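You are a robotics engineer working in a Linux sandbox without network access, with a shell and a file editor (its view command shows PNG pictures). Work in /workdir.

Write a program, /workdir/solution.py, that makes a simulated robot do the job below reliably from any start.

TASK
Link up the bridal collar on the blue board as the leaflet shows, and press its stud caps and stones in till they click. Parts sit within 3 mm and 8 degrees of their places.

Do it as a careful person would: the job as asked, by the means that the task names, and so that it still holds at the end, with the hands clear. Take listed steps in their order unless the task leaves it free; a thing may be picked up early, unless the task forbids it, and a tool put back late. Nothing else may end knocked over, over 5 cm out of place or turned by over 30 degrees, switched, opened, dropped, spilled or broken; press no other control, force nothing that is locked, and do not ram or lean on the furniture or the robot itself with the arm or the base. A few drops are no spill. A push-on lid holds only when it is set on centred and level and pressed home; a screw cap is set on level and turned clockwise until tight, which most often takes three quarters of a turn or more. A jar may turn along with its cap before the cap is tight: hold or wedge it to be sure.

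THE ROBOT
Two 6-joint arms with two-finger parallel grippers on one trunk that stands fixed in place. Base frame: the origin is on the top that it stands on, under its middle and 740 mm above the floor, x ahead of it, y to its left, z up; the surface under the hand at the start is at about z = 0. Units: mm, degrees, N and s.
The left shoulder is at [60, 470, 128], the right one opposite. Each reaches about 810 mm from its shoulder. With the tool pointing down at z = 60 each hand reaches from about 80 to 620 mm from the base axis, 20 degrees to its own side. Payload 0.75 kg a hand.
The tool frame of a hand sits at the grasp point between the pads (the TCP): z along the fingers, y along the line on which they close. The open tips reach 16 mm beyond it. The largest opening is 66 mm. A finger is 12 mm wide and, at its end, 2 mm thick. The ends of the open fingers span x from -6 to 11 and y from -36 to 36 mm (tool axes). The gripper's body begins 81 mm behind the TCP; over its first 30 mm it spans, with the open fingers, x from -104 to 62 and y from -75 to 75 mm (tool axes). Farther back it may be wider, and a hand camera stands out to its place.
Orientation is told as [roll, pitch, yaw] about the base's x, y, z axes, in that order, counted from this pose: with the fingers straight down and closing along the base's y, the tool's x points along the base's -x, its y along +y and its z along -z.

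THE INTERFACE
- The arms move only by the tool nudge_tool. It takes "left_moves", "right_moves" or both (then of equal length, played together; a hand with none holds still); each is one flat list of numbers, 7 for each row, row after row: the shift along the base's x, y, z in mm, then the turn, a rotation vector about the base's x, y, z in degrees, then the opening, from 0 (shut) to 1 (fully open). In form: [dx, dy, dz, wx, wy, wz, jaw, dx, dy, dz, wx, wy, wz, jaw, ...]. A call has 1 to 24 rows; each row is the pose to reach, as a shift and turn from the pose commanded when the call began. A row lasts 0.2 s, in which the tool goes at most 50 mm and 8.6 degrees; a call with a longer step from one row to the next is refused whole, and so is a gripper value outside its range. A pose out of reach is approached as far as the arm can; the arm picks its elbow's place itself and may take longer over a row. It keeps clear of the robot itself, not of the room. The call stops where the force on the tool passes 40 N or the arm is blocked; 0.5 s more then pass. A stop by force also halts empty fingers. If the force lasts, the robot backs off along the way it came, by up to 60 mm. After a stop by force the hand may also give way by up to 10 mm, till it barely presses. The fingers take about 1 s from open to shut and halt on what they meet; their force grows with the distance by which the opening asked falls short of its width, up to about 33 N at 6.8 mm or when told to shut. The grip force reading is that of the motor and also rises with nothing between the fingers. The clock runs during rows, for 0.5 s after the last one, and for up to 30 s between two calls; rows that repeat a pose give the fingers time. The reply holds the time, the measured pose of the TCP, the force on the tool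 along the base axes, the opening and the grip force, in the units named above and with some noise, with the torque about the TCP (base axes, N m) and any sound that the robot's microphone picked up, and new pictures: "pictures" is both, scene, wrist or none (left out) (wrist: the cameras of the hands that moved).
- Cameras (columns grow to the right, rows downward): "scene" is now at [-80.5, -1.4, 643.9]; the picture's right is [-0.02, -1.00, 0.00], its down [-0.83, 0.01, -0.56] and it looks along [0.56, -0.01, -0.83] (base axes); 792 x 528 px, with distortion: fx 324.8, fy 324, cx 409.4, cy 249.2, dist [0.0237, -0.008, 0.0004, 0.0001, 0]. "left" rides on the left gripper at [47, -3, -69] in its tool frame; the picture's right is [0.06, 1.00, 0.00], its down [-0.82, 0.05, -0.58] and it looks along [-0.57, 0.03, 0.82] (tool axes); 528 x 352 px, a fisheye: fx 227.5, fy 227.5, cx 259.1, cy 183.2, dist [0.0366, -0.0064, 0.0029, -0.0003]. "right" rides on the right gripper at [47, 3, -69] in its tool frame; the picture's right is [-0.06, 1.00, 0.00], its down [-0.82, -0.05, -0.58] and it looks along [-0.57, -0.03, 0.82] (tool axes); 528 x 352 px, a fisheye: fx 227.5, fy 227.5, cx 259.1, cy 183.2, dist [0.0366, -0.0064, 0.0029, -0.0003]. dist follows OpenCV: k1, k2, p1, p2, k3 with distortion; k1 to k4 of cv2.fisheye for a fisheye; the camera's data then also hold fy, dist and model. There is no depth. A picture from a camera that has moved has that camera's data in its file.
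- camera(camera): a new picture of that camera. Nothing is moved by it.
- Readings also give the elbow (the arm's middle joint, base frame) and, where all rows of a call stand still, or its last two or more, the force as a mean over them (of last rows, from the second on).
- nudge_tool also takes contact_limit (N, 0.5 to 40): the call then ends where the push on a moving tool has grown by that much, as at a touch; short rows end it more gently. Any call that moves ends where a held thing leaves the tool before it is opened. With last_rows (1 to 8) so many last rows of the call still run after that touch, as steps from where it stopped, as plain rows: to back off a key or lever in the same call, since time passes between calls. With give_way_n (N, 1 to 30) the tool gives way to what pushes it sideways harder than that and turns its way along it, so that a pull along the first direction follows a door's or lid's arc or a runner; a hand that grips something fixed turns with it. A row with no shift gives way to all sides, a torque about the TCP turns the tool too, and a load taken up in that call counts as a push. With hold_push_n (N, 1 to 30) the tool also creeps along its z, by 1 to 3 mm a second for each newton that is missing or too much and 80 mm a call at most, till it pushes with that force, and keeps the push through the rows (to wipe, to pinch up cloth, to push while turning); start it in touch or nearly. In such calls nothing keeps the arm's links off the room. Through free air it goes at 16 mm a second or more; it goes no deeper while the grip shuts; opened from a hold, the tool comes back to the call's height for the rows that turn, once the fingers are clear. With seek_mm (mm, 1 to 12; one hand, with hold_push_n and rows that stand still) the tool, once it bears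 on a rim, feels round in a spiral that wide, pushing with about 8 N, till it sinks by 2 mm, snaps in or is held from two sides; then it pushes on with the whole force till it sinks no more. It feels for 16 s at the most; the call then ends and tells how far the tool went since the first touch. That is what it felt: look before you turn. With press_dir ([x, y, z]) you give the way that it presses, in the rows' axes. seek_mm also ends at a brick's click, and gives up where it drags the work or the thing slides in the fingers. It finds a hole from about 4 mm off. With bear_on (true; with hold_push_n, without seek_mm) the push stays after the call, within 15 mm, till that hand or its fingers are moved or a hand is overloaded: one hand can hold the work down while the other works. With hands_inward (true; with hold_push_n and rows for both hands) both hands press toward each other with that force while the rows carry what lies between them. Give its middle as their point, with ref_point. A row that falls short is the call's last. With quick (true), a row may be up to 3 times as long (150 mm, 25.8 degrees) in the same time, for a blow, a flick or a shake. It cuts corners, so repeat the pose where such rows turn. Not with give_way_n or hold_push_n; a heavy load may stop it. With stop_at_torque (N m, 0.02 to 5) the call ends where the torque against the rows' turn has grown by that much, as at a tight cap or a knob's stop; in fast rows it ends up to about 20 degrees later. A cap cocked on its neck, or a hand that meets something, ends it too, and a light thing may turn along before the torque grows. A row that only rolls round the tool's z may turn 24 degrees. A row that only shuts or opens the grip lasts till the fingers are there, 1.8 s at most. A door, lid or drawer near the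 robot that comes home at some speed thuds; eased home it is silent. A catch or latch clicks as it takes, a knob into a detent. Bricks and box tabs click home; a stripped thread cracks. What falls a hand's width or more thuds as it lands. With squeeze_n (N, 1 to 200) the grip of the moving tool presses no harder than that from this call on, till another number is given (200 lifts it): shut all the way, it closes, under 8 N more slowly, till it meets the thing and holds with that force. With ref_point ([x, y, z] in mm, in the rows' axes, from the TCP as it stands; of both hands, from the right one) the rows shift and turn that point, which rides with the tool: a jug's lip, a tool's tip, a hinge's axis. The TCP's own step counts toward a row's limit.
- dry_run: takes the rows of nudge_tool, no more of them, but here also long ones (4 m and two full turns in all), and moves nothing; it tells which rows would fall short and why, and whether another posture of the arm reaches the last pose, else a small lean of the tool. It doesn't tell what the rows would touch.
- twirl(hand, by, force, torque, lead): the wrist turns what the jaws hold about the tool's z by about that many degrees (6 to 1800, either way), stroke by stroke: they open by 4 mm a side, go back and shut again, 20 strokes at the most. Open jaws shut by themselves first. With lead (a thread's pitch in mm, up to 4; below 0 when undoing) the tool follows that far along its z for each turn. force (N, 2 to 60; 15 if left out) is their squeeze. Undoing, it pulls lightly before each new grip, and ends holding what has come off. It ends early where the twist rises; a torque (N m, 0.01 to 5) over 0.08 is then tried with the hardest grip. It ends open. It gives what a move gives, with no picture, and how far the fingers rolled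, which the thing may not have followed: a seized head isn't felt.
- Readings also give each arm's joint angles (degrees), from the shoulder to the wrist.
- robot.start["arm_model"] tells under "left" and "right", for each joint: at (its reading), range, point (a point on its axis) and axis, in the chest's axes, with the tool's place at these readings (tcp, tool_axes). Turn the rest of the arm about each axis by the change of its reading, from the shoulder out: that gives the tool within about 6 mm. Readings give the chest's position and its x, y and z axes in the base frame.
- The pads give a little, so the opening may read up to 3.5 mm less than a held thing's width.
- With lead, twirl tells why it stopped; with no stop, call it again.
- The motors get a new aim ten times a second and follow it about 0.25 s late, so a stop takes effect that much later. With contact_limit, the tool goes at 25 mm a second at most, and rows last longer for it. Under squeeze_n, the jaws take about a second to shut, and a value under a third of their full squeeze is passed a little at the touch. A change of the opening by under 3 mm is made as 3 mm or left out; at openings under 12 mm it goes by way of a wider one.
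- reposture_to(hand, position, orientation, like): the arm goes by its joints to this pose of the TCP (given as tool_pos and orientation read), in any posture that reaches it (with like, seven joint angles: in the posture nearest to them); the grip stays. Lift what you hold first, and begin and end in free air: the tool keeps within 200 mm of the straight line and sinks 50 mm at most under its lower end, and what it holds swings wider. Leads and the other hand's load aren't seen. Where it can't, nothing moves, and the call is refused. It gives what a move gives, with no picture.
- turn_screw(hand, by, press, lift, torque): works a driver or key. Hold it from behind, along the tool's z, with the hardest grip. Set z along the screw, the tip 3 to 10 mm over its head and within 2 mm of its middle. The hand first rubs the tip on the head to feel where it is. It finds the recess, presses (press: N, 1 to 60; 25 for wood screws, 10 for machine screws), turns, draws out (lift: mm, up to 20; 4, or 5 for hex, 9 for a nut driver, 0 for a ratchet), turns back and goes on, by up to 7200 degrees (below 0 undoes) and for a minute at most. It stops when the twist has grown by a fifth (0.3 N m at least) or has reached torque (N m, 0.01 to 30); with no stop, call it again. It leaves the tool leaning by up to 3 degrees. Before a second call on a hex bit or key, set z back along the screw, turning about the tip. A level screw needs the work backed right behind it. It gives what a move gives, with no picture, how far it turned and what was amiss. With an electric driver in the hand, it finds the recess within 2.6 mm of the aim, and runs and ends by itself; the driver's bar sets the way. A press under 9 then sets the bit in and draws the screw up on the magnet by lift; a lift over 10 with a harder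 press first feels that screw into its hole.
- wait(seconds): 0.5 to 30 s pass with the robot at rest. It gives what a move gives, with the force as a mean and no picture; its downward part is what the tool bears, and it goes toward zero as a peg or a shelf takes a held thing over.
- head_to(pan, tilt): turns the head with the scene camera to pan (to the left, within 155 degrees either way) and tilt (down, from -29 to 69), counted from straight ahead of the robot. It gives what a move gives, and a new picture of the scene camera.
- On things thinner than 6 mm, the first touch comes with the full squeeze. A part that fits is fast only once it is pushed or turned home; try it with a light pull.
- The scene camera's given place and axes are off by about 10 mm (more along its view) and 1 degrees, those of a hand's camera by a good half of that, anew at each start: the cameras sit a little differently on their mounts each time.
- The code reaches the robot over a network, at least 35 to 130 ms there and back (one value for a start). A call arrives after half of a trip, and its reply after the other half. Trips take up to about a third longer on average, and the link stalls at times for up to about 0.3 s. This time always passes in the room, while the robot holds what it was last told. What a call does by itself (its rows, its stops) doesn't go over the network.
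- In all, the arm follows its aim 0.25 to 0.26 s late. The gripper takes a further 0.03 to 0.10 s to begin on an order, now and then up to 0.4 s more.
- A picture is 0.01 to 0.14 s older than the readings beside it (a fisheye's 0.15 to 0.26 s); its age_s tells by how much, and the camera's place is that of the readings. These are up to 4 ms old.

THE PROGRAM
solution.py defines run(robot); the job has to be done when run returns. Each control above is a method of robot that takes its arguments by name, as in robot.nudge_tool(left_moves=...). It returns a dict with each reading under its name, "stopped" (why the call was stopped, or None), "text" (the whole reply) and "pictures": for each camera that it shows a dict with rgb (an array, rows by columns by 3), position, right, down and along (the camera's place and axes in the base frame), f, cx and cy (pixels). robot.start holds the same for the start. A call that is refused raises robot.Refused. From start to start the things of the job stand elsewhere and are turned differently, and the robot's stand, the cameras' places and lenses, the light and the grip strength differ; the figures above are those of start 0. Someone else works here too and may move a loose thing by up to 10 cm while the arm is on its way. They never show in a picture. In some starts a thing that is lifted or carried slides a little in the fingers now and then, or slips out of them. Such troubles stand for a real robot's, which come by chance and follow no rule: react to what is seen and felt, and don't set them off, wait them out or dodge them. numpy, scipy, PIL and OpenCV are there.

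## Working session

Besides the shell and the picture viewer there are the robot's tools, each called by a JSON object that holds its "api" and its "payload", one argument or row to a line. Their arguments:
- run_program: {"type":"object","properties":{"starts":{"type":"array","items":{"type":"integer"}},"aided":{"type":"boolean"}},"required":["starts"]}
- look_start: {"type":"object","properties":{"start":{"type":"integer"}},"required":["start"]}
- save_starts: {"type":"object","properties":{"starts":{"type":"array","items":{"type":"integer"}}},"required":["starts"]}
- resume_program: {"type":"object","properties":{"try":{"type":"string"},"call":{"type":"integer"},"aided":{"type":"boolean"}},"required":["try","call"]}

Start 0 reads:
t: 0.0
left_tool_pos: [333.8, 118.6, 214.7]
left_orientation: [0.6, 0.5, -0.1]
left_contact_force: [-0.2, -0.9, 0.0]
left_wrist_torque: [-0.04, -0.02, -0.02]
left_grip_width: 65.9
left_finger_force: 0.0
left_joint angles: [52.1, 17.9, 0.0, 68.4, 0.0, 94.5, 52.0]
left_elbow: [152.0, 351.8, 394.9]
right_tool_pos: [385.6, -237.3, 215.4]
right_orientation: [-0.4, 0.5, 0.1]
right_contact_force: [-0.2, 0.6, 0.3]
right_wrist_torque: [0.01, 0.0, -0.02]
right_grip_width: 65.9
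right_finger_force: 0.1
right_joint angles: [35.6, 8.4, 0.0, 81.8, 0.0, 90.5, 35.4]
right_elbow: [143.0, -410.1, 415.9]
chest position: [0.0, 0.0, 128.0]
chest axes: [[1.0, -0.0002, 0.0], [0.0002, 1.0, 0.0], [0.0, 0.0, 1.0]]
head pan, tilt: [-1.0, 55.9]
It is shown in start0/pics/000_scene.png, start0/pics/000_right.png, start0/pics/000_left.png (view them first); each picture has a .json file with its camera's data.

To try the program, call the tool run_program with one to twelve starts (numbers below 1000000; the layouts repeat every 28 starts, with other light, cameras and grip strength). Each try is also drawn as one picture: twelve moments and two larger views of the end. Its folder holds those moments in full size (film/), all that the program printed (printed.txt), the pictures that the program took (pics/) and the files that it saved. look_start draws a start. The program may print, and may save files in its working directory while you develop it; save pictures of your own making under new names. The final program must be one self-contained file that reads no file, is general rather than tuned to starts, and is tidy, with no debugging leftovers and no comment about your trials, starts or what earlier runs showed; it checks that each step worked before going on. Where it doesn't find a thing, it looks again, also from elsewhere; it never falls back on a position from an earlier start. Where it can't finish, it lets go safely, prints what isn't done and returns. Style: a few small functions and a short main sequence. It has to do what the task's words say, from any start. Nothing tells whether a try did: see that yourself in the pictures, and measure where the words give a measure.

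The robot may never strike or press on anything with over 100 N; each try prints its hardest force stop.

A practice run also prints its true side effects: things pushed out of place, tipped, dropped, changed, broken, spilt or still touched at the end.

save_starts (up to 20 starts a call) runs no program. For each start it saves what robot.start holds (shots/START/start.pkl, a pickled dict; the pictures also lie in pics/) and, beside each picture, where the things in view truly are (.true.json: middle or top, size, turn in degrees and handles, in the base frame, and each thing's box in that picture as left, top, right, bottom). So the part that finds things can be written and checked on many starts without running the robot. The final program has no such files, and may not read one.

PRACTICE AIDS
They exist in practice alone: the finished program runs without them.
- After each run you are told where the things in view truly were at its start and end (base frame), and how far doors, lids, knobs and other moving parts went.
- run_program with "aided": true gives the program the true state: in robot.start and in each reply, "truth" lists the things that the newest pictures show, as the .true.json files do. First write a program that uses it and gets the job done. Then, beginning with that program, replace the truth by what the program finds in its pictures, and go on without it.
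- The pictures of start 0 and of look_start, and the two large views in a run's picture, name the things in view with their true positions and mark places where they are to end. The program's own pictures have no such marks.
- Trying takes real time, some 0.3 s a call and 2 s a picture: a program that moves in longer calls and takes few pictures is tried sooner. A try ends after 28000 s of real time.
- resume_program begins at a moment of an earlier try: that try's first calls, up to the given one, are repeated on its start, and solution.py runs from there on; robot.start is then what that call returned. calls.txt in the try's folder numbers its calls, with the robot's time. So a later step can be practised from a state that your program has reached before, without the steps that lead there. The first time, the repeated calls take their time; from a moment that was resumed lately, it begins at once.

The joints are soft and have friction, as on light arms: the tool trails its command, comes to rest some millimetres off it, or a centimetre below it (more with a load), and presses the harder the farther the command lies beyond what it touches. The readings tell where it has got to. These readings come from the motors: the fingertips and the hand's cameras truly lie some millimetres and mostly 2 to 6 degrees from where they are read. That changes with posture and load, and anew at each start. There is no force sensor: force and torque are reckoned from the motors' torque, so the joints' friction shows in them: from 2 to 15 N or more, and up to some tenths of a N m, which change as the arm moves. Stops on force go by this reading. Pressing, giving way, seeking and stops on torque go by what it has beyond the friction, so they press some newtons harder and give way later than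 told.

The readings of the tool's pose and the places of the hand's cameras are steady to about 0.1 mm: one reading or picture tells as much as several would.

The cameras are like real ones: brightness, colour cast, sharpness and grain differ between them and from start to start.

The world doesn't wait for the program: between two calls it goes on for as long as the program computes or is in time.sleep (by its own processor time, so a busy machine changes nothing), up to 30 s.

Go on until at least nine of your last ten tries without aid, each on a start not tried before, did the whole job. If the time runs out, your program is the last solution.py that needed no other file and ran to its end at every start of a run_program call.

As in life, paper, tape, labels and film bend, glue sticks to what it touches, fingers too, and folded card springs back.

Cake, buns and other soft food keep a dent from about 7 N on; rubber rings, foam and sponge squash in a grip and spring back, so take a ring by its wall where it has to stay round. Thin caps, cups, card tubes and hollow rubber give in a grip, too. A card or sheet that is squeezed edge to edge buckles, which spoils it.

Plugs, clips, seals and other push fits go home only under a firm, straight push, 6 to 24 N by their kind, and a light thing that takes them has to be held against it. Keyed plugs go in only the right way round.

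```bash
cd /workdir; ls -laR . | head -50; cat start0/pics/*.json; nproc; free -g; python3 -c "import cv2, scipy, numpy; print(cv2.__version__, scipy.__version__, numpy.__version__)"
```

```text
.:
total 16
drwxr-xr-x  4 agent agent 4096 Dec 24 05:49 .
drwxr-xr-x 22 root  root  4096 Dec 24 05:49 ..
drwxr-xr-x  2 agent agent 4096 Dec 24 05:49 pics
drwxr-xr-x  3 agent agent 4096 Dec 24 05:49 start0

./pics:
total 8
drwxr-xr-x 2 agent agent 4096 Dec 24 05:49 .
drwxr-xr-x 4 agent agent 4096 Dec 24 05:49 ..

./start0:
total 12
drwxr-xr-x 3 agent agent 4096 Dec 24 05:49 .
drwxr-xr-x 4 agent agent 4096 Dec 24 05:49 ..
drwxr-xr-x 2 agent agent 4096 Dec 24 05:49 pics

./start0/pics:
total 1160
drwxr-xr-x 2 agent agent   4096 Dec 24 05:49 .
drwxr-xr-x 3 agent agent   4096 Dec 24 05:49 ..
-rw-r--r-- 1 agent agent    272 Jan  1  1970 000_left.json
-rw-r--r-- 1 agent agent 245050 Jan  1  1970 000_left.png
-rw-r--r-- 1 agent agent    275 Jan  1  1970 000_right.json
-rw-r--r-- 1 agent agent 253153 Jan  1  1970 000_right.png
-rw-r--r-- 1 agent agent    272 Jan  1  1970 000_scene.json
-rw-r--r-- 1 agent agent 667357 Jan  1  1970 000_scene.png
{"position": [287.5, 115.3, 284.0], "right": [-0.0571, 0.9983, 0.0126], "down": [0.8215, 0.0399, 0.5687], "along": [0.5672, 0.0428, -0.8224], "f": 227.5, "cx": 259.1, "cy": 183.2, "fy": 227.5, "dist": [0.0366, -0.0064, 0.0029, -0.0003], "model": "fisheye", "age_s": 0.188}{"position": [339.3, -234.4, 284.9], "right": [0.0592, 0.9982, -0.0067], "down": [0.8213, -0.0449, 0.5688], "along": [0.5675, -0.0391, -0.8224], "f": 227.5, "cx": 259.1, "cy": 183.2, "fy": 227.5, "dist": [0.0366, -0.0064, 0.0029, -0.0003], "model": "fisheye", "age_s": 0.176}{"position": [-80.5, -1.4, 643.9], "right": [-0.0171, -0.9999, 0.0], "down": [-0.8281, 0.0142, -0.5604], "along":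 [0.5603, -0.0096, -0.8282], "f": 324.8, "cx": 409.4, "cy": 249.2, "fy": 324.0, "dist": [0.0237, -0.008, 0.0004, 0.0001, 0], "model": "radial", "age_s": 0.042}2
               total        used        free      shared  buff/cache   available
Mem:               3           0           3           0           0           3
Swap:              0           0           0
4.12.0 1.16.1 2.3.5
```

View /workdir/start0/pics/000_scene.png

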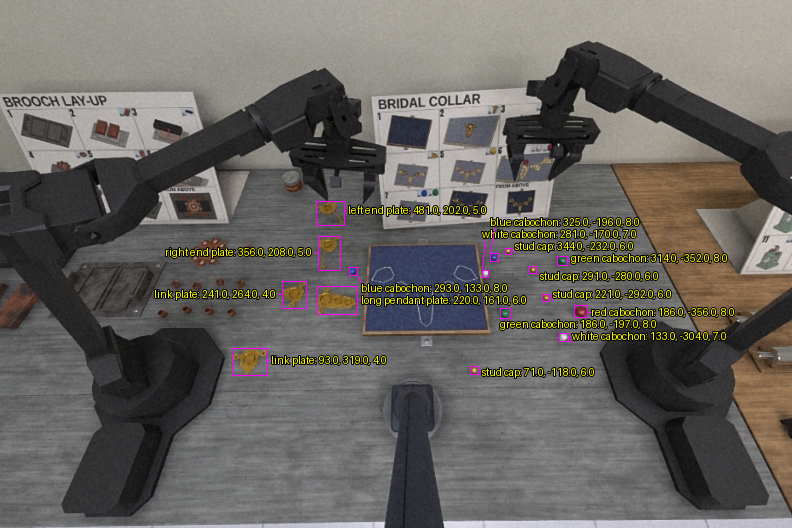

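View /workdir/start0/pics/000_right.png

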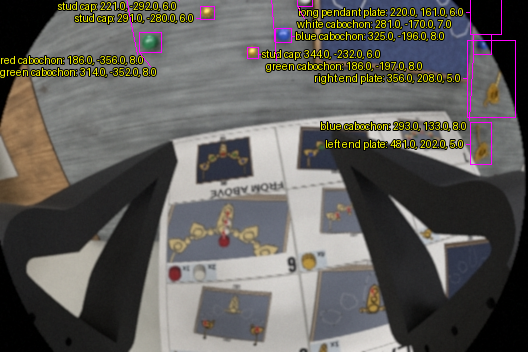

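View /workdir/start0/pics/000_left.png

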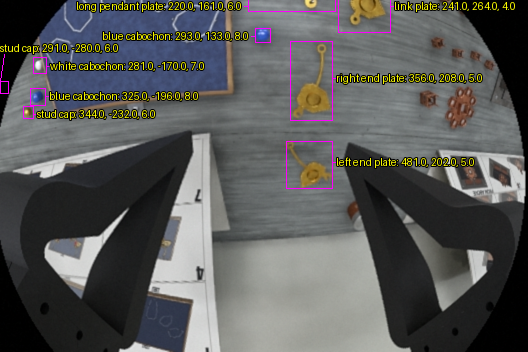

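{"api": "save_starts", "payload": {
  "starts": [0,1,2,3,4,5,6,7,8,9,10,11,12,13]
}}

```text
shots/0: start.pkl, pics/000_scene.true.json, pics/000_right.true.json, pics/000_left.true.json
shots/1: start.pkl, pics/000_scene.true.json, pics/000_right.true.json, pics/000_left.true.json
shots/2: start.pkl, pics/000_scene.true.json, pics/000_right.true.json, pics/000_left.true.json
shots/3: start.pkl, pics/000_scene.true.json, pics/000_right.true.json, pics/000_left.true.json
shots/4: start.pkl, pics/000_scene.true.json, pics/000_right.true.json, pics/000_left.true.json
shots/5: start.pkl, pics/000_scene.true.json, pics/000_right.true.json, pics/000_left.true.json
shots/6: start.pkl, pics/000_scene.true.json, pics/000_right.true.json, pics/000_left.true.json
shots/7: start.pkl, pics/000_scene.true.json, pics/000_right.true.json, pics/000_left.true.json
shots/8: start.pkl, pics/000_scene.true.json, pics/000_right.true.json, pics/000_left.true.json
shots/9: start.pkl, pics/000_scene.true.json, pics/000_right.true.json, pics/000_left.true.json
shots/10: start.pkl, pics/000_scene.true.json, pics/000_right.true.json, pics/000_left.true.json
shots/11: start.pkl, pics/000_scene.true.json, pics/000_right.true.json, pics/000_left.true.json
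shots/12: start.pkl, pics/000_scene.true.json, pics/000_right.true.json, pics/000_left.true.json
shots/13: start.pkl, pics/000_scene.true.json, pics/000_right.true.json, pics/000_left.true.json
```

{"api": "look_start", "payload": {
  "start": 1
}}

```text
t: 0.0
left_tool_pos: [396.7, 470.5, 295.0]
left_orientation: [-0.1, 0.6, -0.1]
left_contact_force: [0.8, 0.0, -0.6]
left_wrist_torque: [-0.01, -0.01, 0.03]
left_grip_width: 66.0
left_finger_force: 0.0
left_joint angles: [-0.1, -2.6, 0.0, 80.3, 0.1, 103.0, -0.2]
left_elbow: [106.1, 470.1, 430.0]
right_tool_pos: [331.8, -303.6, 299.4]
right_orientation: [-0.3, 0.3, 0.0]
right_contact_force: [-0.5, -0.5, -0.2]
right_wrist_torque: [0.0, 0.0, 0.03]
right_grip_width: 66.0
right_finger_force: 0.0
right_joint angles: [31.5, -6.0, 0.0, 83.2, 0.0, 103.3, 31.4]
right_elbow: [84.1, -455.8, 433.0]
chest position: [0.1, 0.2, 128.1]
chest axes: [[1.0, -0.0002, 0.0], [0.0002, 1.0, 0.0], [0.0, 0.0, 1.0]]
head pan, tilt: [1.6, 60.1]
pictures: runs/002_start1/pics/000_scene.png, runs/002_start1/pics/000_right.png, runs/002_start1/pics/000_left.png
```

```bash
cd /workdir; ls shots/0 shots/0/pics; cat shots/0/pics/000_scene.true.json; python3 -c "
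import pickle
d=pickle.load(open('shots/0/start.pkl','rb'))
for k,v in d.items():
    if k=='pictures':
        for c,p in v.items(): print(c,{a:(b if a!='rgb' else b.shape) for a,b in p.items()})
    else: print(k,repr(v))
"
```

```text
shots/0:
pics
start.pkl

shots/0/pics:
000_left.json
000_left.png
000_left.true.json
000_right.json
000_right.png
000_right.true.json
000_scene.json
000_scene.png
000_scene.true.json
{"time_s": 0.0, "things": [{"name": "long pendant plate", "centre": [220.0, 161.0, 6.0], "size": [66.0, 86.0, 11.0], "yaw": -8.0, "tilt": 0, "foot_top_z": [0.0, 11.0], "box": [317, 286, 357, 314]}, {"name": "left end plate", "centre": [481.0, 202.0, 5.0], "size": [99.0, 61.0, 12.0], "yaw": 61.0, "tilt": 0, "foot_top_z": [-1.0, 11.0], "box": [316, 201, 344, 225]}, {"name": "right end plate", "centre": [356.0, 208.0, 5.0], "size": [99.0, 61.0, 12.0], "yaw": 154.0, "tilt": 0, "foot_top_z": [-1.0, 11.0], "box": [318, 236, 340, 270]}, {"name": "link plate", "centre": [93.0, 319.0, 4.0], "size": [66.0, 50.0, 8.0], "yaw": -83.0, "tilt": 0, "foot_top_z": [0.0, 8.0], "box": [232, 348, 267, 375]}, {"name": "link plate", "centre": [241.0, 264.0, 4.0], "size": [66.0, 50.0, 8.0], "yaw": 164.0, "tilt": 0, "foot_top_z": [0.0, 8.0], "box": [282, 281, 306, 308]}, {"name": "stud cap", "centre": [221.0, -292.0, 6.0], "size": [12.0, 12.0, 11.0], "yaw": 108.0, "tilt": 0, "foot_top_z": [0.0, 11.0], "box": [542, 294, 549, 301]}, {"name": "stud cap", "centre": [291.0, -280.0, 6.0], "size": [12.0, 12.0, 11.0], "yaw": -92.0, "tilt": 0, "foot_top_z": [0.0, 11.0], "box": [529, 266, 536, 273]}, {"name": "stud cap", "centre": [344.0, -232.0, 6.0], "size": [12.0, 12.0, 11.0], "yaw": -148.0, "tilt": 0, "foot_top_z": [0.0, 11.0], "box": [505, 248, 511, 254]}, {"name": "stud cap", "centre":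 [71.0, -118.0, 6.0], "size": [12.0, 12.0, 11.0], "yaw": -78.0, "tilt": 0, "foot_top_z": [0.0, 11.0], "box": [470, 366, 478, 374]}, {"name": "red cabochon", "centre": [186.0, -356.0, 8.0], "size": [22.0, 22.0, 16.0], "yaw": 99.0, "tilt": 0, "foot_top_z": [0.0, 16.0], "box": [574, 305, 587, 317]}, {"name": "white cabochon", "centre": [133.0, -304.0, 7.0], "size": [13.0, 13.0, 14.0], "yaw": 113.0, "tilt": 0, "foot_top_z": [0.0, 14.0], "box": [559, 333, 568, 341]}, {"name": "white cabochon", "centre": [281.0, -170.0, 7.0], "size": [13.0, 13.0, 14.0], "yaw": -87.0, "tilt": 0, "foot_top_z": [0.0, 14.0], "box": [482, 270, 488, 277]}, {"name": "green cabochon", "centre": [186.0, -197.0, 8.0], "size": [19.0, 19.0, 16.0], "yaw": -143.0, "tilt": 0, "foot_top_z": [0.0, 16.0], "box": [500, 308, 510, 318]}, {"name": "green cabochon", "centre": [314.0, -352.0, 8.0], "size": [19.0, 19.0, 16.0], "yaw": 77.0, "tilt": 0, "foot_top_z": [0.0, 16.0], "box": [557, 256, 567, 265]}, {"name": "blue cabochon", "centre": [325.0, -196.0, 8.0], "size": [16.0, 16.0, 15.0], "yaw": -92.0, "tilt": 0, "foot_top_z": [0.0, 15.0], "box": [490, 253, 498, 261]}, {"name": "blue cabochon", "centre": [293.0, 133.0, 8.0], "size": [16.0, 16.0, 15.0], "yaw": -110.0, "tilt": 0, "foot_top_z": [0.0, 15.0], "box": [349, 267, 357, 275]}]}stopped None
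text 't: 0.0\nleft_tool_pos: [333.8, 118.6, 214.7]\nleft_orientation: [0.6, 0.5, -0.1]\nleft_contact_force: [-0.2, -0.9, 0.0]\nleft_wrist_torque: [-0.04, -0.02, -0.02]\nleft_grip_width: 65.9\nleft_finger_force: 0.0\nleft_joint angles: [52.1, 17.9, 0.0, 68.4, 0.0, 94.5, 52.0]\nleft_elbow: [152.0, 351.8, 394.9]\nright_tool_pos: [385.6, -237.3, 215.4]\nright_orientation: [-0.4, 0.5, 0.1]\nright_contact_force: [-0.2, 0.6, 0.3]\nright_wrist_torque: [0.01, 0.0, -0.02]\nright_grip_width: 65.9\nright_finger_force: 0.1\nright_joint angles: [35.6, 8.4, 0.0, 81.8, 0.0, 90.5, 35.4]\nright_elbow: [143.0, -410.1, 415.9]\nchest position: [0.0, 0.0, 128.0]\nchest axes: [[1.0, -0.0002, 0.0], [0.0002, 1.0, 0.0], [0.0, 0.0, 1.0]]\nhead pan, tilt: [-1.0, 55.9]'
t 0.0
left_tool_pos [333.8, 118.6, 214.7]
left_orientation [0.6, 0.5, -0.1]
left_contact_force [-0.2, -0.9, 0.0]
left_wrist_torque [-0.04, -0.02, -0.02]
left_grip_width 65.9
left_finger_force 0.0
left_joint angles [52.1, 17.9, 0.0, 68.4, 0.0, 94.5, 52.0]
left_elbow [152.0, 351.8, 394.9]
right_tool_pos [385.6, -237.3, 215.4]
right_orientation [-0.4, 0.5, 0.1]
right_contact_force [-0.2, 0.6, 0.3]
right_wrist_torque [0.01, 0.0, -0.02]
right_grip_width 65.9
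right_finger_force 0.1
right_joint angles [35.6, 8.4, 0.0, 81.8, 0.0, 90.5, 35.4]
right_elbow [143.0, -410.1, 415.9]
chest position [0.0, 0.0, 128.0]
chest axes [[1.0, -0.0002, 0.0], [0.0002, 1.0, 0.0], [0.0, 0.0, 1.0]]
head pan, tilt [-1.0, 55.9]
scene {'position': array([-80.5,  -1.4, 643.9]), 'right': array([-0.0171, -0.9999,  0.    ]), 'down': array([-0.8281,  0.0142, -0.5604]), 'along': array([ 0.5603, -0.0096, -0.8282]), 'f': 324.8, 'cx': 409.4, 'cy': 249.2, 'fy': 324.0, 'dist': array([ 0.0237, -0.008 ,  0.0004,  0.0001,  0.    ]), 'model': 'radial', 'age_s': 0.042, 'rgb': (528, 792, 3)}
right {'position': array([ 339.3, -234.4,  284.9]), 'right': array([ 0.0592,  0.9982, -0.0067]), 'down': array([ 0.8213, -0.0449,  0.5688]), 'along': array([ 0.5675, -0.0391, -0.8224]), 'f': 227.5, 'cx': 259.1, 'cy': 183.2, 'fy': 227.5, 'dist': array([ 0.0366, -0.0064,  0.0029, -0.0003]), 'model': 'fisheye', 'age_s': 0.176, 'rgb': (352, 528, 3)}
left {'position': array([287.5, 115.3, 284. ]), 'right': array([-0.0571,  0.9983,  0.0126]), 'down': array([0.8215, 0.0399, 0.5687]), 'along': array([ 0.5672,  0.0428, -0.8224]), 'f': 227.5, 'cx': 259.1, 'cy': 183.2, 'fy': 227.5, 'dist': array([ 0.0366, -0.0064,  0.0029, -0.0003]), 'model': 'fisheye', 'age_s': 0.188, 'rgb': (352, 528, 3)}
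arm_model {'left': {'at': [52.08, 17.93, 0.0, 68.36, 0.04, 94.53, 51.97], 'range': [[-175.0, 175.0], [-104.0, 70.0], [0.0, 0.0], [2.0, 178.0], [-175.0, 175.0], [-105.0, 126.0], [-175.0, 175.0]], 'point': [[60.0, 470.0, -48.0], [60.0, 470.0, 0.0], [60.0, 470.0, 0.0], [151.6, 352.4, 267.1], [274.2, 195.0, 280.1], [335.5, 116.3, 286.6], [334.6, 117.4, 181.8]], 'axis': [[0.0, 0.0, -1.0], [0.7889, 0.6145, 0.0], [0.0, 0.0, 0.0], [0.7889, 0.6145, 0.0], [-0.6132, 0.7873, -0.0648], [0.7889, 0.6145, -0.0007], [0.0093, -0.0108, 0.9999]], 'slides': [False, False, False, False, False, False, False], 'tcp': [333.7, 118.4, 86.8], 'tool_axes': [[-1.0, 0.0012, 0.0085], [0.0013, 0.9999, 0.0108], [-0.0085, 0.0108, -0.9999]]}, 'right': {'at': [35.59, 8.39, 0.0, 81.8, -0.04, 90.48, 35.43], 'range': [[-175.0, 175.0], [-104.0, 70.0], [0.0, 0.0], [2.0, 178.0], [-175.0, 175.0], [-105.0, 126.0], [-175.0, 175.0]], 'point': [[60.0, -470.0, -48.0], [60.0, -470.0, 0.0], [60.0, -470.0, 0.0], [143.5, -410.2, 288.1], [306.1, -293.8, 287.5], [387.4, -235.6, 287.1], [386.5, -236.4, 182.4]], 'axis': [[0.0, 0.0, 1.0], [-0.582, 0.8132, 0.0], [0.0, 0.0, 0.0], [-0.582, 0.8132, 0.0], [0.8132, 0.582, -0.0033], [-0.582, 0.8132, -0.0007], [-0.0091, -0.0074, -0.9999]], 'slides': [False, False, False, False, False, False, False], 'tcp': [385.7, -237.1, 87.4], 'tool_axes': [[-1.0, -0.002, 0.0084], [-0.0021, 1.0, -0.0074], [-0.0083, -0.0074, -0.9999]]}}
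```

View /workdir/runs/002_start1/pics/000_scene.png

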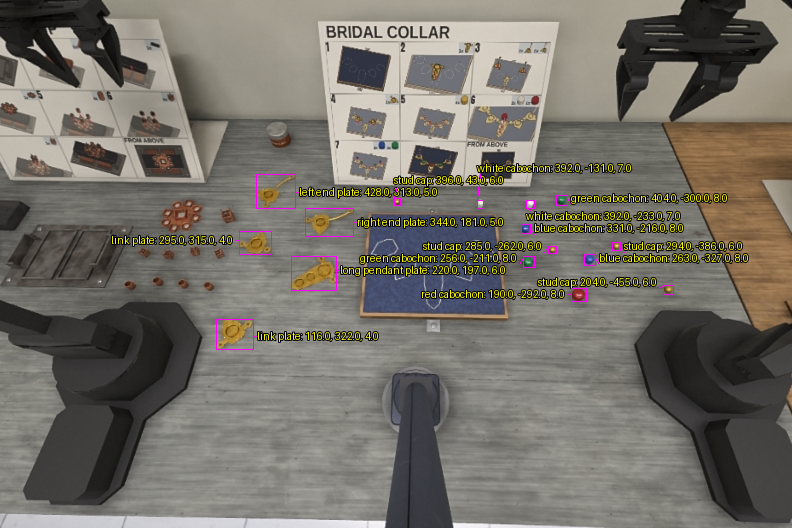

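{"api": "save_starts", "payload": {
  "starts": [14,15,16,17,18,19,20,21,22,23,24,25,26,27]
}}

```text
shots/14: start.pkl, pics/000_scene.true.json, pics/000_right.true.json, pics/000_left.true.json
shots/15: start.pkl, pics/000_scene.true.json, pics/000_right.true.json, pics/000_left.true.json
shots/16: start.pkl, pics/000_scene.true.json, pics/000_right.true.json, pics/000_left.true.json
shots/17: start.pkl, pics/000_scene.true.json, pics/000_right.true.json, pics/000_left.true.json
shots/18: start.pkl, pics/000_scene.true.json, pics/000_right.true.json, pics/000_left.true.json
shots/19: start.pkl, pics/000_scene.true.json, pics/000_right.true.json, pics/000_left.true.json
shots/20: start.pkl, pics/000_scene.true.json, pics/000_right.true.json, pics/000_left.true.json
shots/21: start.pkl, pics/000_scene.true.json, pics/000_right.true.json, pics/000_left.true.json
shots/22: start.pkl, pics/000_scene.true.json, pics/000_right.true.json, pics/000_left.true.json
shots/23: start.pkl, pics/000_scene.true.json, pics/000_right.true.json, pics/000_left.true.json
shots/24: start.pkl, pics/000_scene.true.json, pics/000_right.true.json, pics/000_left.true.json
shots/25: start.pkl, pics/000_scene.true.json, pics/000_right.true.json, pics/000_left.true.json
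shots/26: start.pkl, pics/000_scene.true.json, pics/000_right.true.json, pics/000_left.true.json
shots/27: start.pkl, pics/000_scene.true.json, pics/000_right.true.json, pics/000_left.true.json
```

```bash
cd /workdir; mkdir -p v; cat > mont.py <<'E'
import sys, cv2, numpy as np
def mont(files, cols, out, scale=1.0, crop=None, interp=cv2.INTER_CUBIC, label=True):
    ims=[]
    for f in files:
        im=cv2.imread(f) if isinstance(f,str) else f
        if crop: im=im[crop[1]:crop[3],crop[0]:crop[2]]
        im=cv2.resize(im,None,fx=scale,fy=scale,interpolation=interp if scale>1 else cv2.INTER_AREA)
        if label and isinstance(f,str): cv2.putText(im,f[-24:],(4,14),cv2.FONT_HERSHEY_SIMPLEX,0.45,(0,255,255),1)
        ims.append(im)
    h=max(i.shape[0] for i in ims); w=max(i.shape[1] for i in ims)
    rows=(len(ims)+cols-1)//cols
    M=np.zeros((rows*h,cols*w,3),np.uint8)
    for k,i in enumerate(ims):
        M[k//cols*h:k//cols*h+i.shape[0],k%cols*w:k%cols*w+i.shape[1]]=i
    cv2.imwrite(out,M)
E
python3 -c "
from mont import *
mont([f'shots/{i}/pics/000_scene.png' for i in range(2,8)],2,'v/a.png')
mont([f'shots/{i}/pics/000_scene.png' for i in range(8,14)],2,'v/b.png')
mont(['shots/1/pics/000_scene.png'],1,'v/c.png',5,(310,10,570,200))
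"
```

```text
(no output)
```

View /workdir/v/a.png

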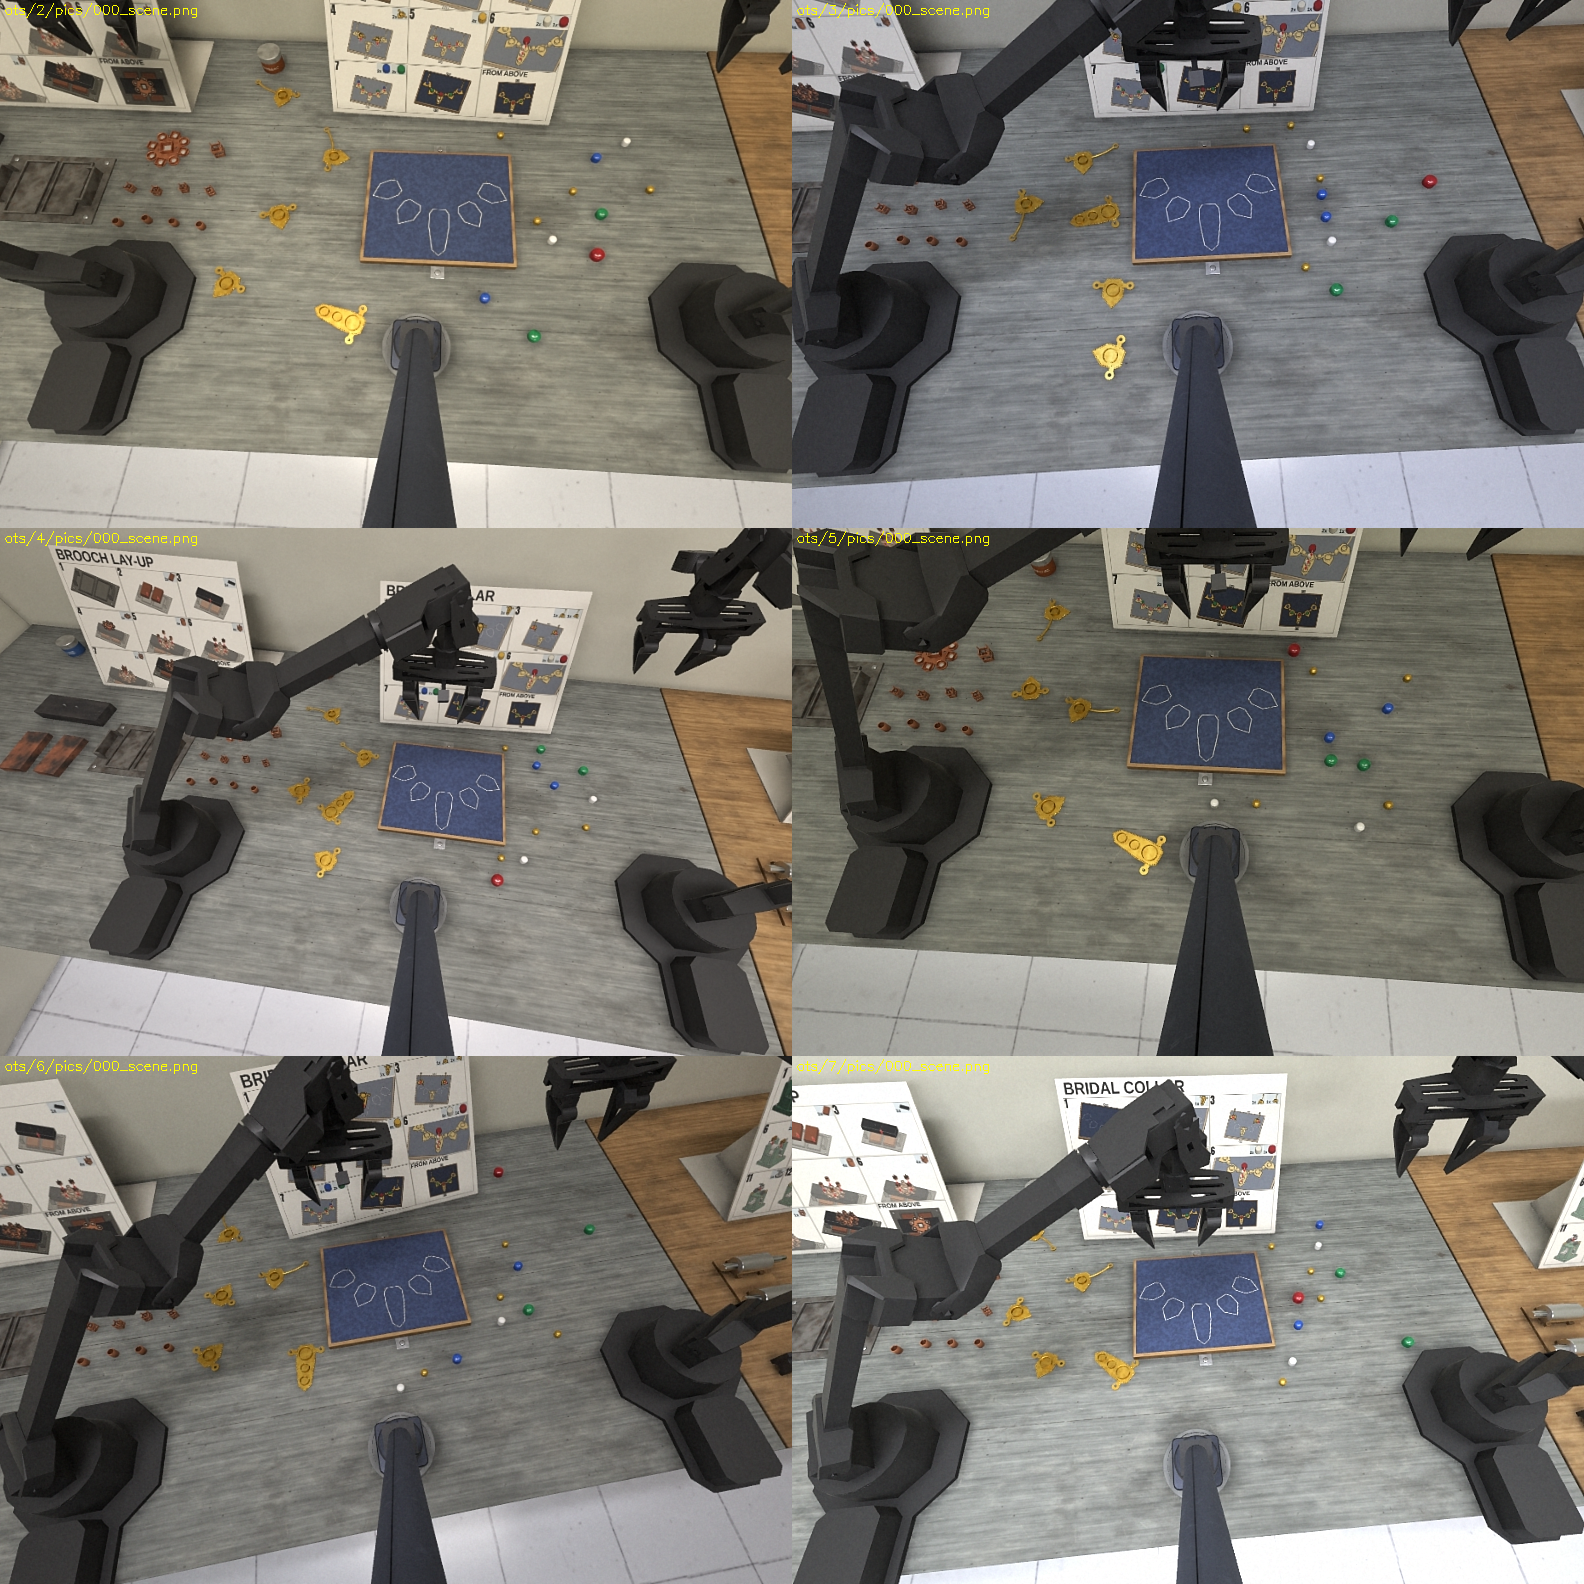

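View /workdir/v/c.png

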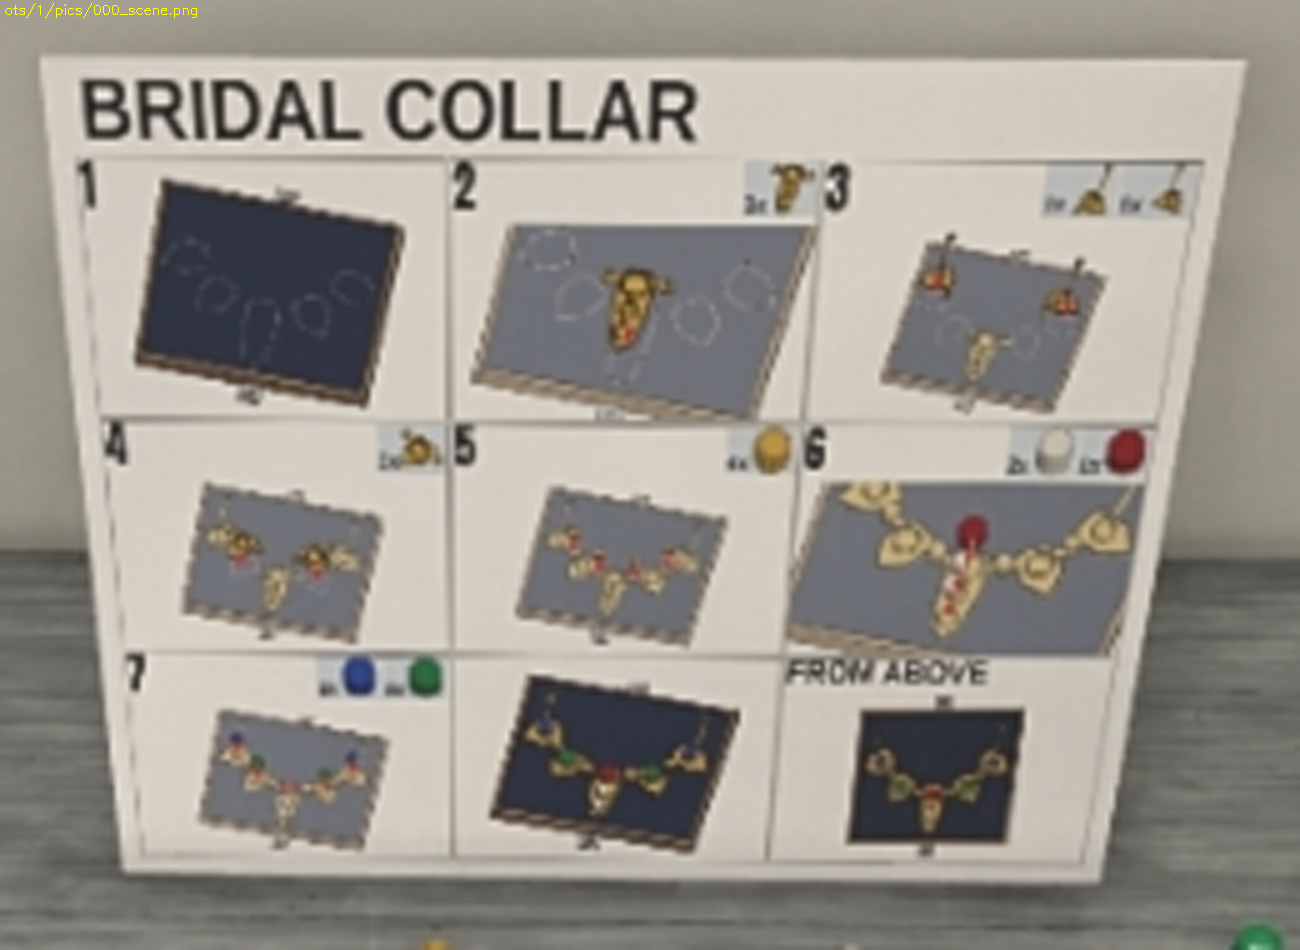

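```bash
cd /workdir; python3 -c "
import json,pickle,numpy as np
import matplotlib
" ; python3 -c "
import json,pickle,numpy as np,cv2
im=np.full((700,1100,3),255,np.uint8)
col={'long':(0,140,255),'left':(255,0,255),'right':(128,0,128),'link':(0,200,200),'stud':(0,100,140),'red':(0,0,255),'white':(150,150,150),'green':(0,180,0),'blue':(255,0,0)}
for i in range(28):
    T={}
    d=pickle.load(open(f'shots/{i}/start.pkl','rb'))
    t=json.load(open(f'shots/{i}/pics/000_scene.true.json'))['things']
    print(i,len(t),d['left_tool_pos'],d['right_tool_pos'],d['head pan, tilt'] if 'head pan, tilt' in d else None, d['pictures']['scene']['position'],d['pictures']['scene']['f'],d['pictures']['left']['f'],d['pictures']['left']['rgb'].shape, set(x['name'] for x in t)-{'long pendant plate','left end plate','right end plate','link plate','stud cap','red cabochon','white cabochon','green cabochon','blue cabochon'}, min(x['foot_top_z'][0] for x in t), max(x['tilt'] for x in t))
    for x in t:
        c=x['centre']; cv2.circle(im,(int(550-c[1]),int(600-c[0])),4,col[x['name'].split()[0]],-1)
for y in range(-500,501,100): cv2.line(im,(550-y,0),(550-y,700),(220,220,220)); cv2.putText(im,str(y),(550-y,690),0,0.4,(0,0,0))
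for x in range(-100,601,100): cv2.line(im,(0,600-x),(1100,600-x),(220,220,220)); cv2.putText(im,str(x),(0,600-x),0,0.4,(0,0,0))
cv2.imwrite('v/a.png',im)
"; pip list 2>/dev/null
```

```text
0 16 [333.8, 118.6, 214.7] [385.6, -237.3, 215.4] [-1.0, 55.9] [-80.5  -1.4 643.9] 324.8 227.5 (352, 528, 3) set() -1.0 0
1 16 [396.7, 470.5, 295.0] [331.8, -303.6, 299.4] [1.6, 60.1] [-86.    2.1 638.4] 376.7 227.5 (352, 528, 3) set() -1.0 0
2 16 [395.6, 469.7, 203.7] [282.9, -348.6, 308.3] [3.8, 66.9] [-95.9   4.2 630.1] 403.4 227.5 (352, 528, 3) set() -1.0 0
3 16 [290.1, -4.0, 213.5] [294.2, -338.4, 295.2] [-2.8, 67.5] [-96.8  -3.1 629.4] 399.5 227.5 (352, 528, 3) set() -1.0 0
4 16 [290.2, 1.8, 213.8] [405.5, -358.9, 257.0] [7.3, 59.8] [-86.1   9.4 638.7] 323.1 227.5 (352, 528, 3) set() -1.0 0
5 16 [289.8, 16.0, 213.8] [281.3, -215.9, 319.7] [2.8, 68.8] [-98.7   3.  628.1] 399.4 227.5 (352, 528, 3) set() -1.0 0
6 16 [353.0, 31.3, 213.2] [340.5, -328.0, 268.3] [-9.9, 60.9] [-88.1 -12.5 637.3] 384.6 227.5 (352, 528, 3) set() -1.0 0
7 16 [290.2, 6.7, 214.0] [313.9, -341.0, 304.6] [-4.7, 59.3] [-85.1  -6.2 639.4] 377.5 227.5 (352, 528, 3) set() -1.0 0
8 16 [396.6, 469.7, 263.4] [314.4, -346.1, 268.5] [-1.5, 59.5] [-84.3  -2.  637.9] 429.3 227.5 (352, 528, 3) set() -1.0 0
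9 16 [290.3, 8.9, 213.0] [395.8, -327.3, 243.6] [-13.0, 58.0] [-85.  -17.3 641.1] 392.2 227.5 (352, 528, 3) set() -1.0 0
10 16 [290.2, -7.4, 212.8] [258.2, -389.4, 333.2] [-15.4, 68.8] [-100.9  -16.3  628.1] 376.8 227.5 (352, 528, 3) set() -1.0 0
11 16 [353.7, 27.1, 213.4] [298.7, -293.3, 333.2] [4.1, 66.0] [-94.7   4.7 631.1] 366.3 227.5 (352, 528, 3) set() -1.0 0
12 16 [289.4, 21.2, 213.7] [295.3, -296.6, 339.9] [-5.2, 62.1] [-89.   -6.5 635.8] 427.0 227.5 (352, 528, 3) set() -1.0 0
13 16 [350.4, 54.7, 214.0] [333.8, -253.0, 252.5] [-3.2, 67.3] [-96.5  -3.6 629.6] 361.4 227.5 (352, 528, 3) set() -1.0 0
14 16 [335.7, 250.5, 270.7] [346.0, -75.5, 214.3] [8.3, 56.8] [-82.4  11.4 642.7] 353.1 227.5 (352, 528, 3) set() -1.0 0
15 16 [352.6, 34.6, 212.9] [354.9, -309.8, 271.2] [-9.7, 62.3] [-90.  -11.9 635.6] 387.2 227.5 (352, 528, 3) set() -1.0 0
16 16 [396.3, 469.8, 241.7] [402.0, -442.4, 247.2] [-10.9, 59.8] [-86.9 -14.1 638.7] 425.6 227.5 (352, 528, 3) set() -1.0 0
17 16 [395.9, 469.3, 239.4] [369.4, -416.8, 243.5] [-14.0, 61.6] [-90.2 -17.4 636.4] 357.8 227.5 (352, 528, 3) set() -1.0 0
18 16 [289.6, -3.2, 213.1] [261.9, -326.2, 340.9] [-4.3, 61.8] [-88.4  -5.4 636.2] 436.6 227.5 (352, 528, 3) set() -1.0 0
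19 16 [347.1, 71.1, 213.9] [287.6, -208.1, 313.0] [-0.3, 58.6] [-8.390e+01 -4.000e-01  6.403e+02] 362.9 227.5 (352, 528, 3) set() -1.0 0
20 16 [331.4, 125.3, 215.4] [325.5, -140.3, 215.3] [6.1, 65.0] [-93.4   7.1 632.2] 430.8 227.5 (352, 528, 3) set() -1.0 0
21 16 [289.8, -1.4, 213.6] [281.9, -349.5, 273.9] [-2.9, 61.6] [-88.   -3.6 636.5] 324.1 227.5 (352, 528, 3) set() -1.0 0
22 16 [395.7, 470.7, 204.2] [259.0, -384.5, 311.6] [-6.6, 61.8] [-88.8  -8.3 636.2] 355.2 227.5 (352, 528, 3) set() -1.0 0
23 16 [317.6, 157.5, 267.2] [314.9, -162.0, 256.5] [-1.9, 66.0] [-94.5  -2.1 631.1] 377.2 227.5 (352, 528, 3) set() -1.0 0
24 16 [395.8, 469.5, 203.9] [316.5, -479.4, 324.0] [-22.3, 57.0] [-87.6 -29.7 642.5] 341.0 227.5 (352, 528, 3) set() -1.0 0
25 16 [353.5, 25.5, 212.9] [371.3, -293.9, 216.5] [-12.4, 65.5] [-95.2 -14.2 631.7] 347.0 227.5 (352, 528, 3) set() -1.0 0
26 16 [396.1, 469.8, 204.2] [359.9, -480.3, 303.1] [-28.7, 58.7] [-93.4 -36.5 640.2] 389.3 227.5 (352, 528, 3) set() -1.0 0
27 16 [397.1, 470.5, 289.3] [303.6, -435.6, 294.1] [-21.4, 59.4] [-90.2 -27.4 639.3] 408.9 227.5 (352, 528, 3) set() -1.0 0Traceback (most recent call last):
  File "<string>", line 3, in <module>
    import matplotlib
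ModuleNotFoundError: No module named 'matplotlib'
```

View /workdir/v/a.png

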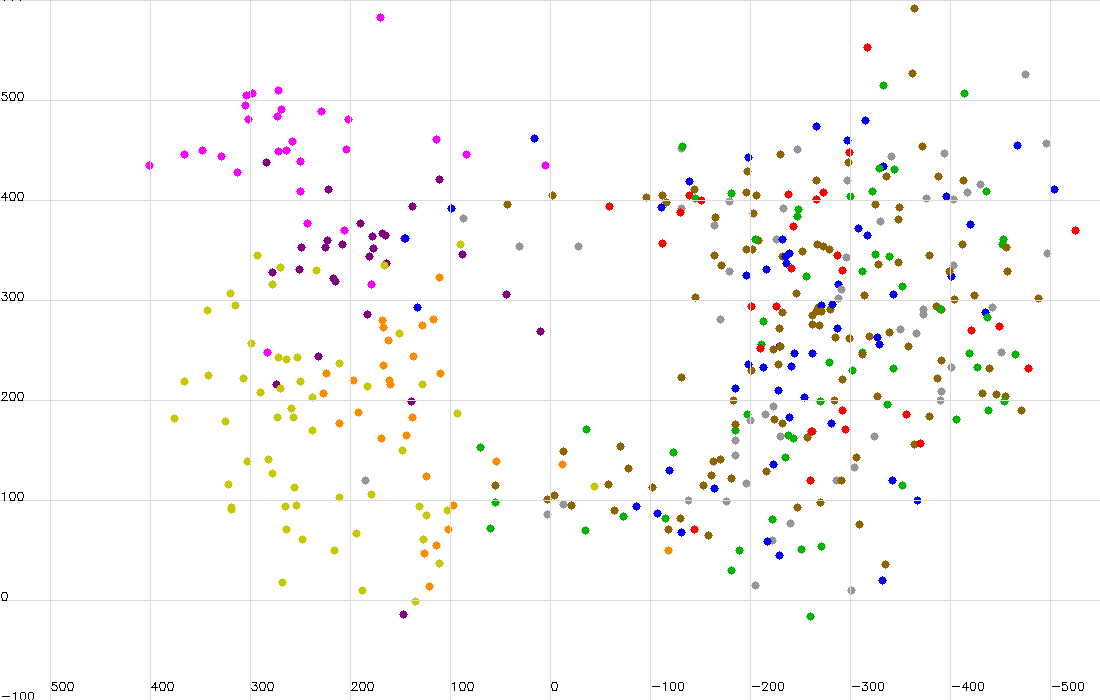

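```bash
cd /workdir; cat > solution.py <<'E'
import numpy as np, pickle, cv2
from scipy.spatial.transform import Rotation as Rot
R0=np.diag([-1.,1,-1])
LOG=[]
class Arm:
    def __init__(s,robot,side):
        s.robot=robot; s.side=side; s.r=robot.start; s.jaw=1.
    def pose(s):
        return np.array(s.r[s.side+'_tool_pos']), Rot.from_euler('xyz',s.r[s.side+'_orientation'],degrees=True)
    def step(s,d,w=(0,0,0),jaw=None,pic=False,hold=0,**kw):
        d=np.array(d,float); w=np.array(w,float)
        if jaw is not None: s.jaw=jaw
        n=int(max(1,np.ceil(np.linalg.norm(d)/35),np.ceil(np.linalg.norm(w)/8)))
        rows=[]
        for i in list(range(1,n+1))+[n]*hold: rows+=list(d*i/n)+list(w*i/n)+[s.jaw]
        if pic: kw['pictures']='wrist'
        s.r=s.robot.nudge_tool(**{s.side+'_moves':[float(x) for x in rows]},**kw)
        LOG.append((s.side,d,w,s.r))
        print(s.side,'t',s.r['t'],'d',d.round(1),'w',w.round(1),'->',s.r[s.side+'_tool_pos'],s.r[s.side+'_orientation'],s.r[s.side+'_contact_force'],s.r['stopped'])
        return s.r
    def go(s,p,e,pic=True,it=2):
        R=Rot.from_euler('xyz',e,degrees=True)
        for i in range(it):
            p0,r0=s.pose()
            s.step(np.array(p)-p0,(R*r0.inv()).as_rotvec(degrees=True),pic=pic and i==it-1,hold=1)
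def run(robot):
    L=Arm(robot,'left'); Rr=Arm(robot,'right')
    T={t['name']:t for t in robot.start['truth']}
    print(robot.start['truth'])
    for n in ['long pendant plate','link plate','right end plate','left end plate']:
        c=T[n]['centre']
        L.go([c[0],c[1],110],[0,0,0],pic=False,it=1)
        L.go([c[0]+25,c[1],60],[0,20,0])
        L.go([c[0],c[1],35],[0,0,0])
        L.go([c[0],c[1],110],[0,0,0],pic=False,it=1)
    print(L.r['text'])
    L.go([300,350,200],[0,0,0],pic=False,it=1)
    for n in ['stud cap','red cabochon','white cabochon']:
        c=T[n]['centre']
        Rr.go([c[0],c[1],110],[0,0,0],pic=False,it=1)
        Rr.go([c[0],c[1],25],[0,0,0])
        Rr.go([c[0],c[1],110],[0,0,0],pic=False,it=1)
    Rr.go([280,-20,150],[0,0,0])
    Rr.go([340,-20,150],[0,30,0])
    for y in (60,-30,-120):
        Rr.go([400,y,120],[0,-25,0])
    for y in (-120,-30,60):
        Rr.go([420,y,190],[0,-25,0])
    pickle.dump(LOG,open('log.pkl','wb'))
E
```

```text
(no output)
```

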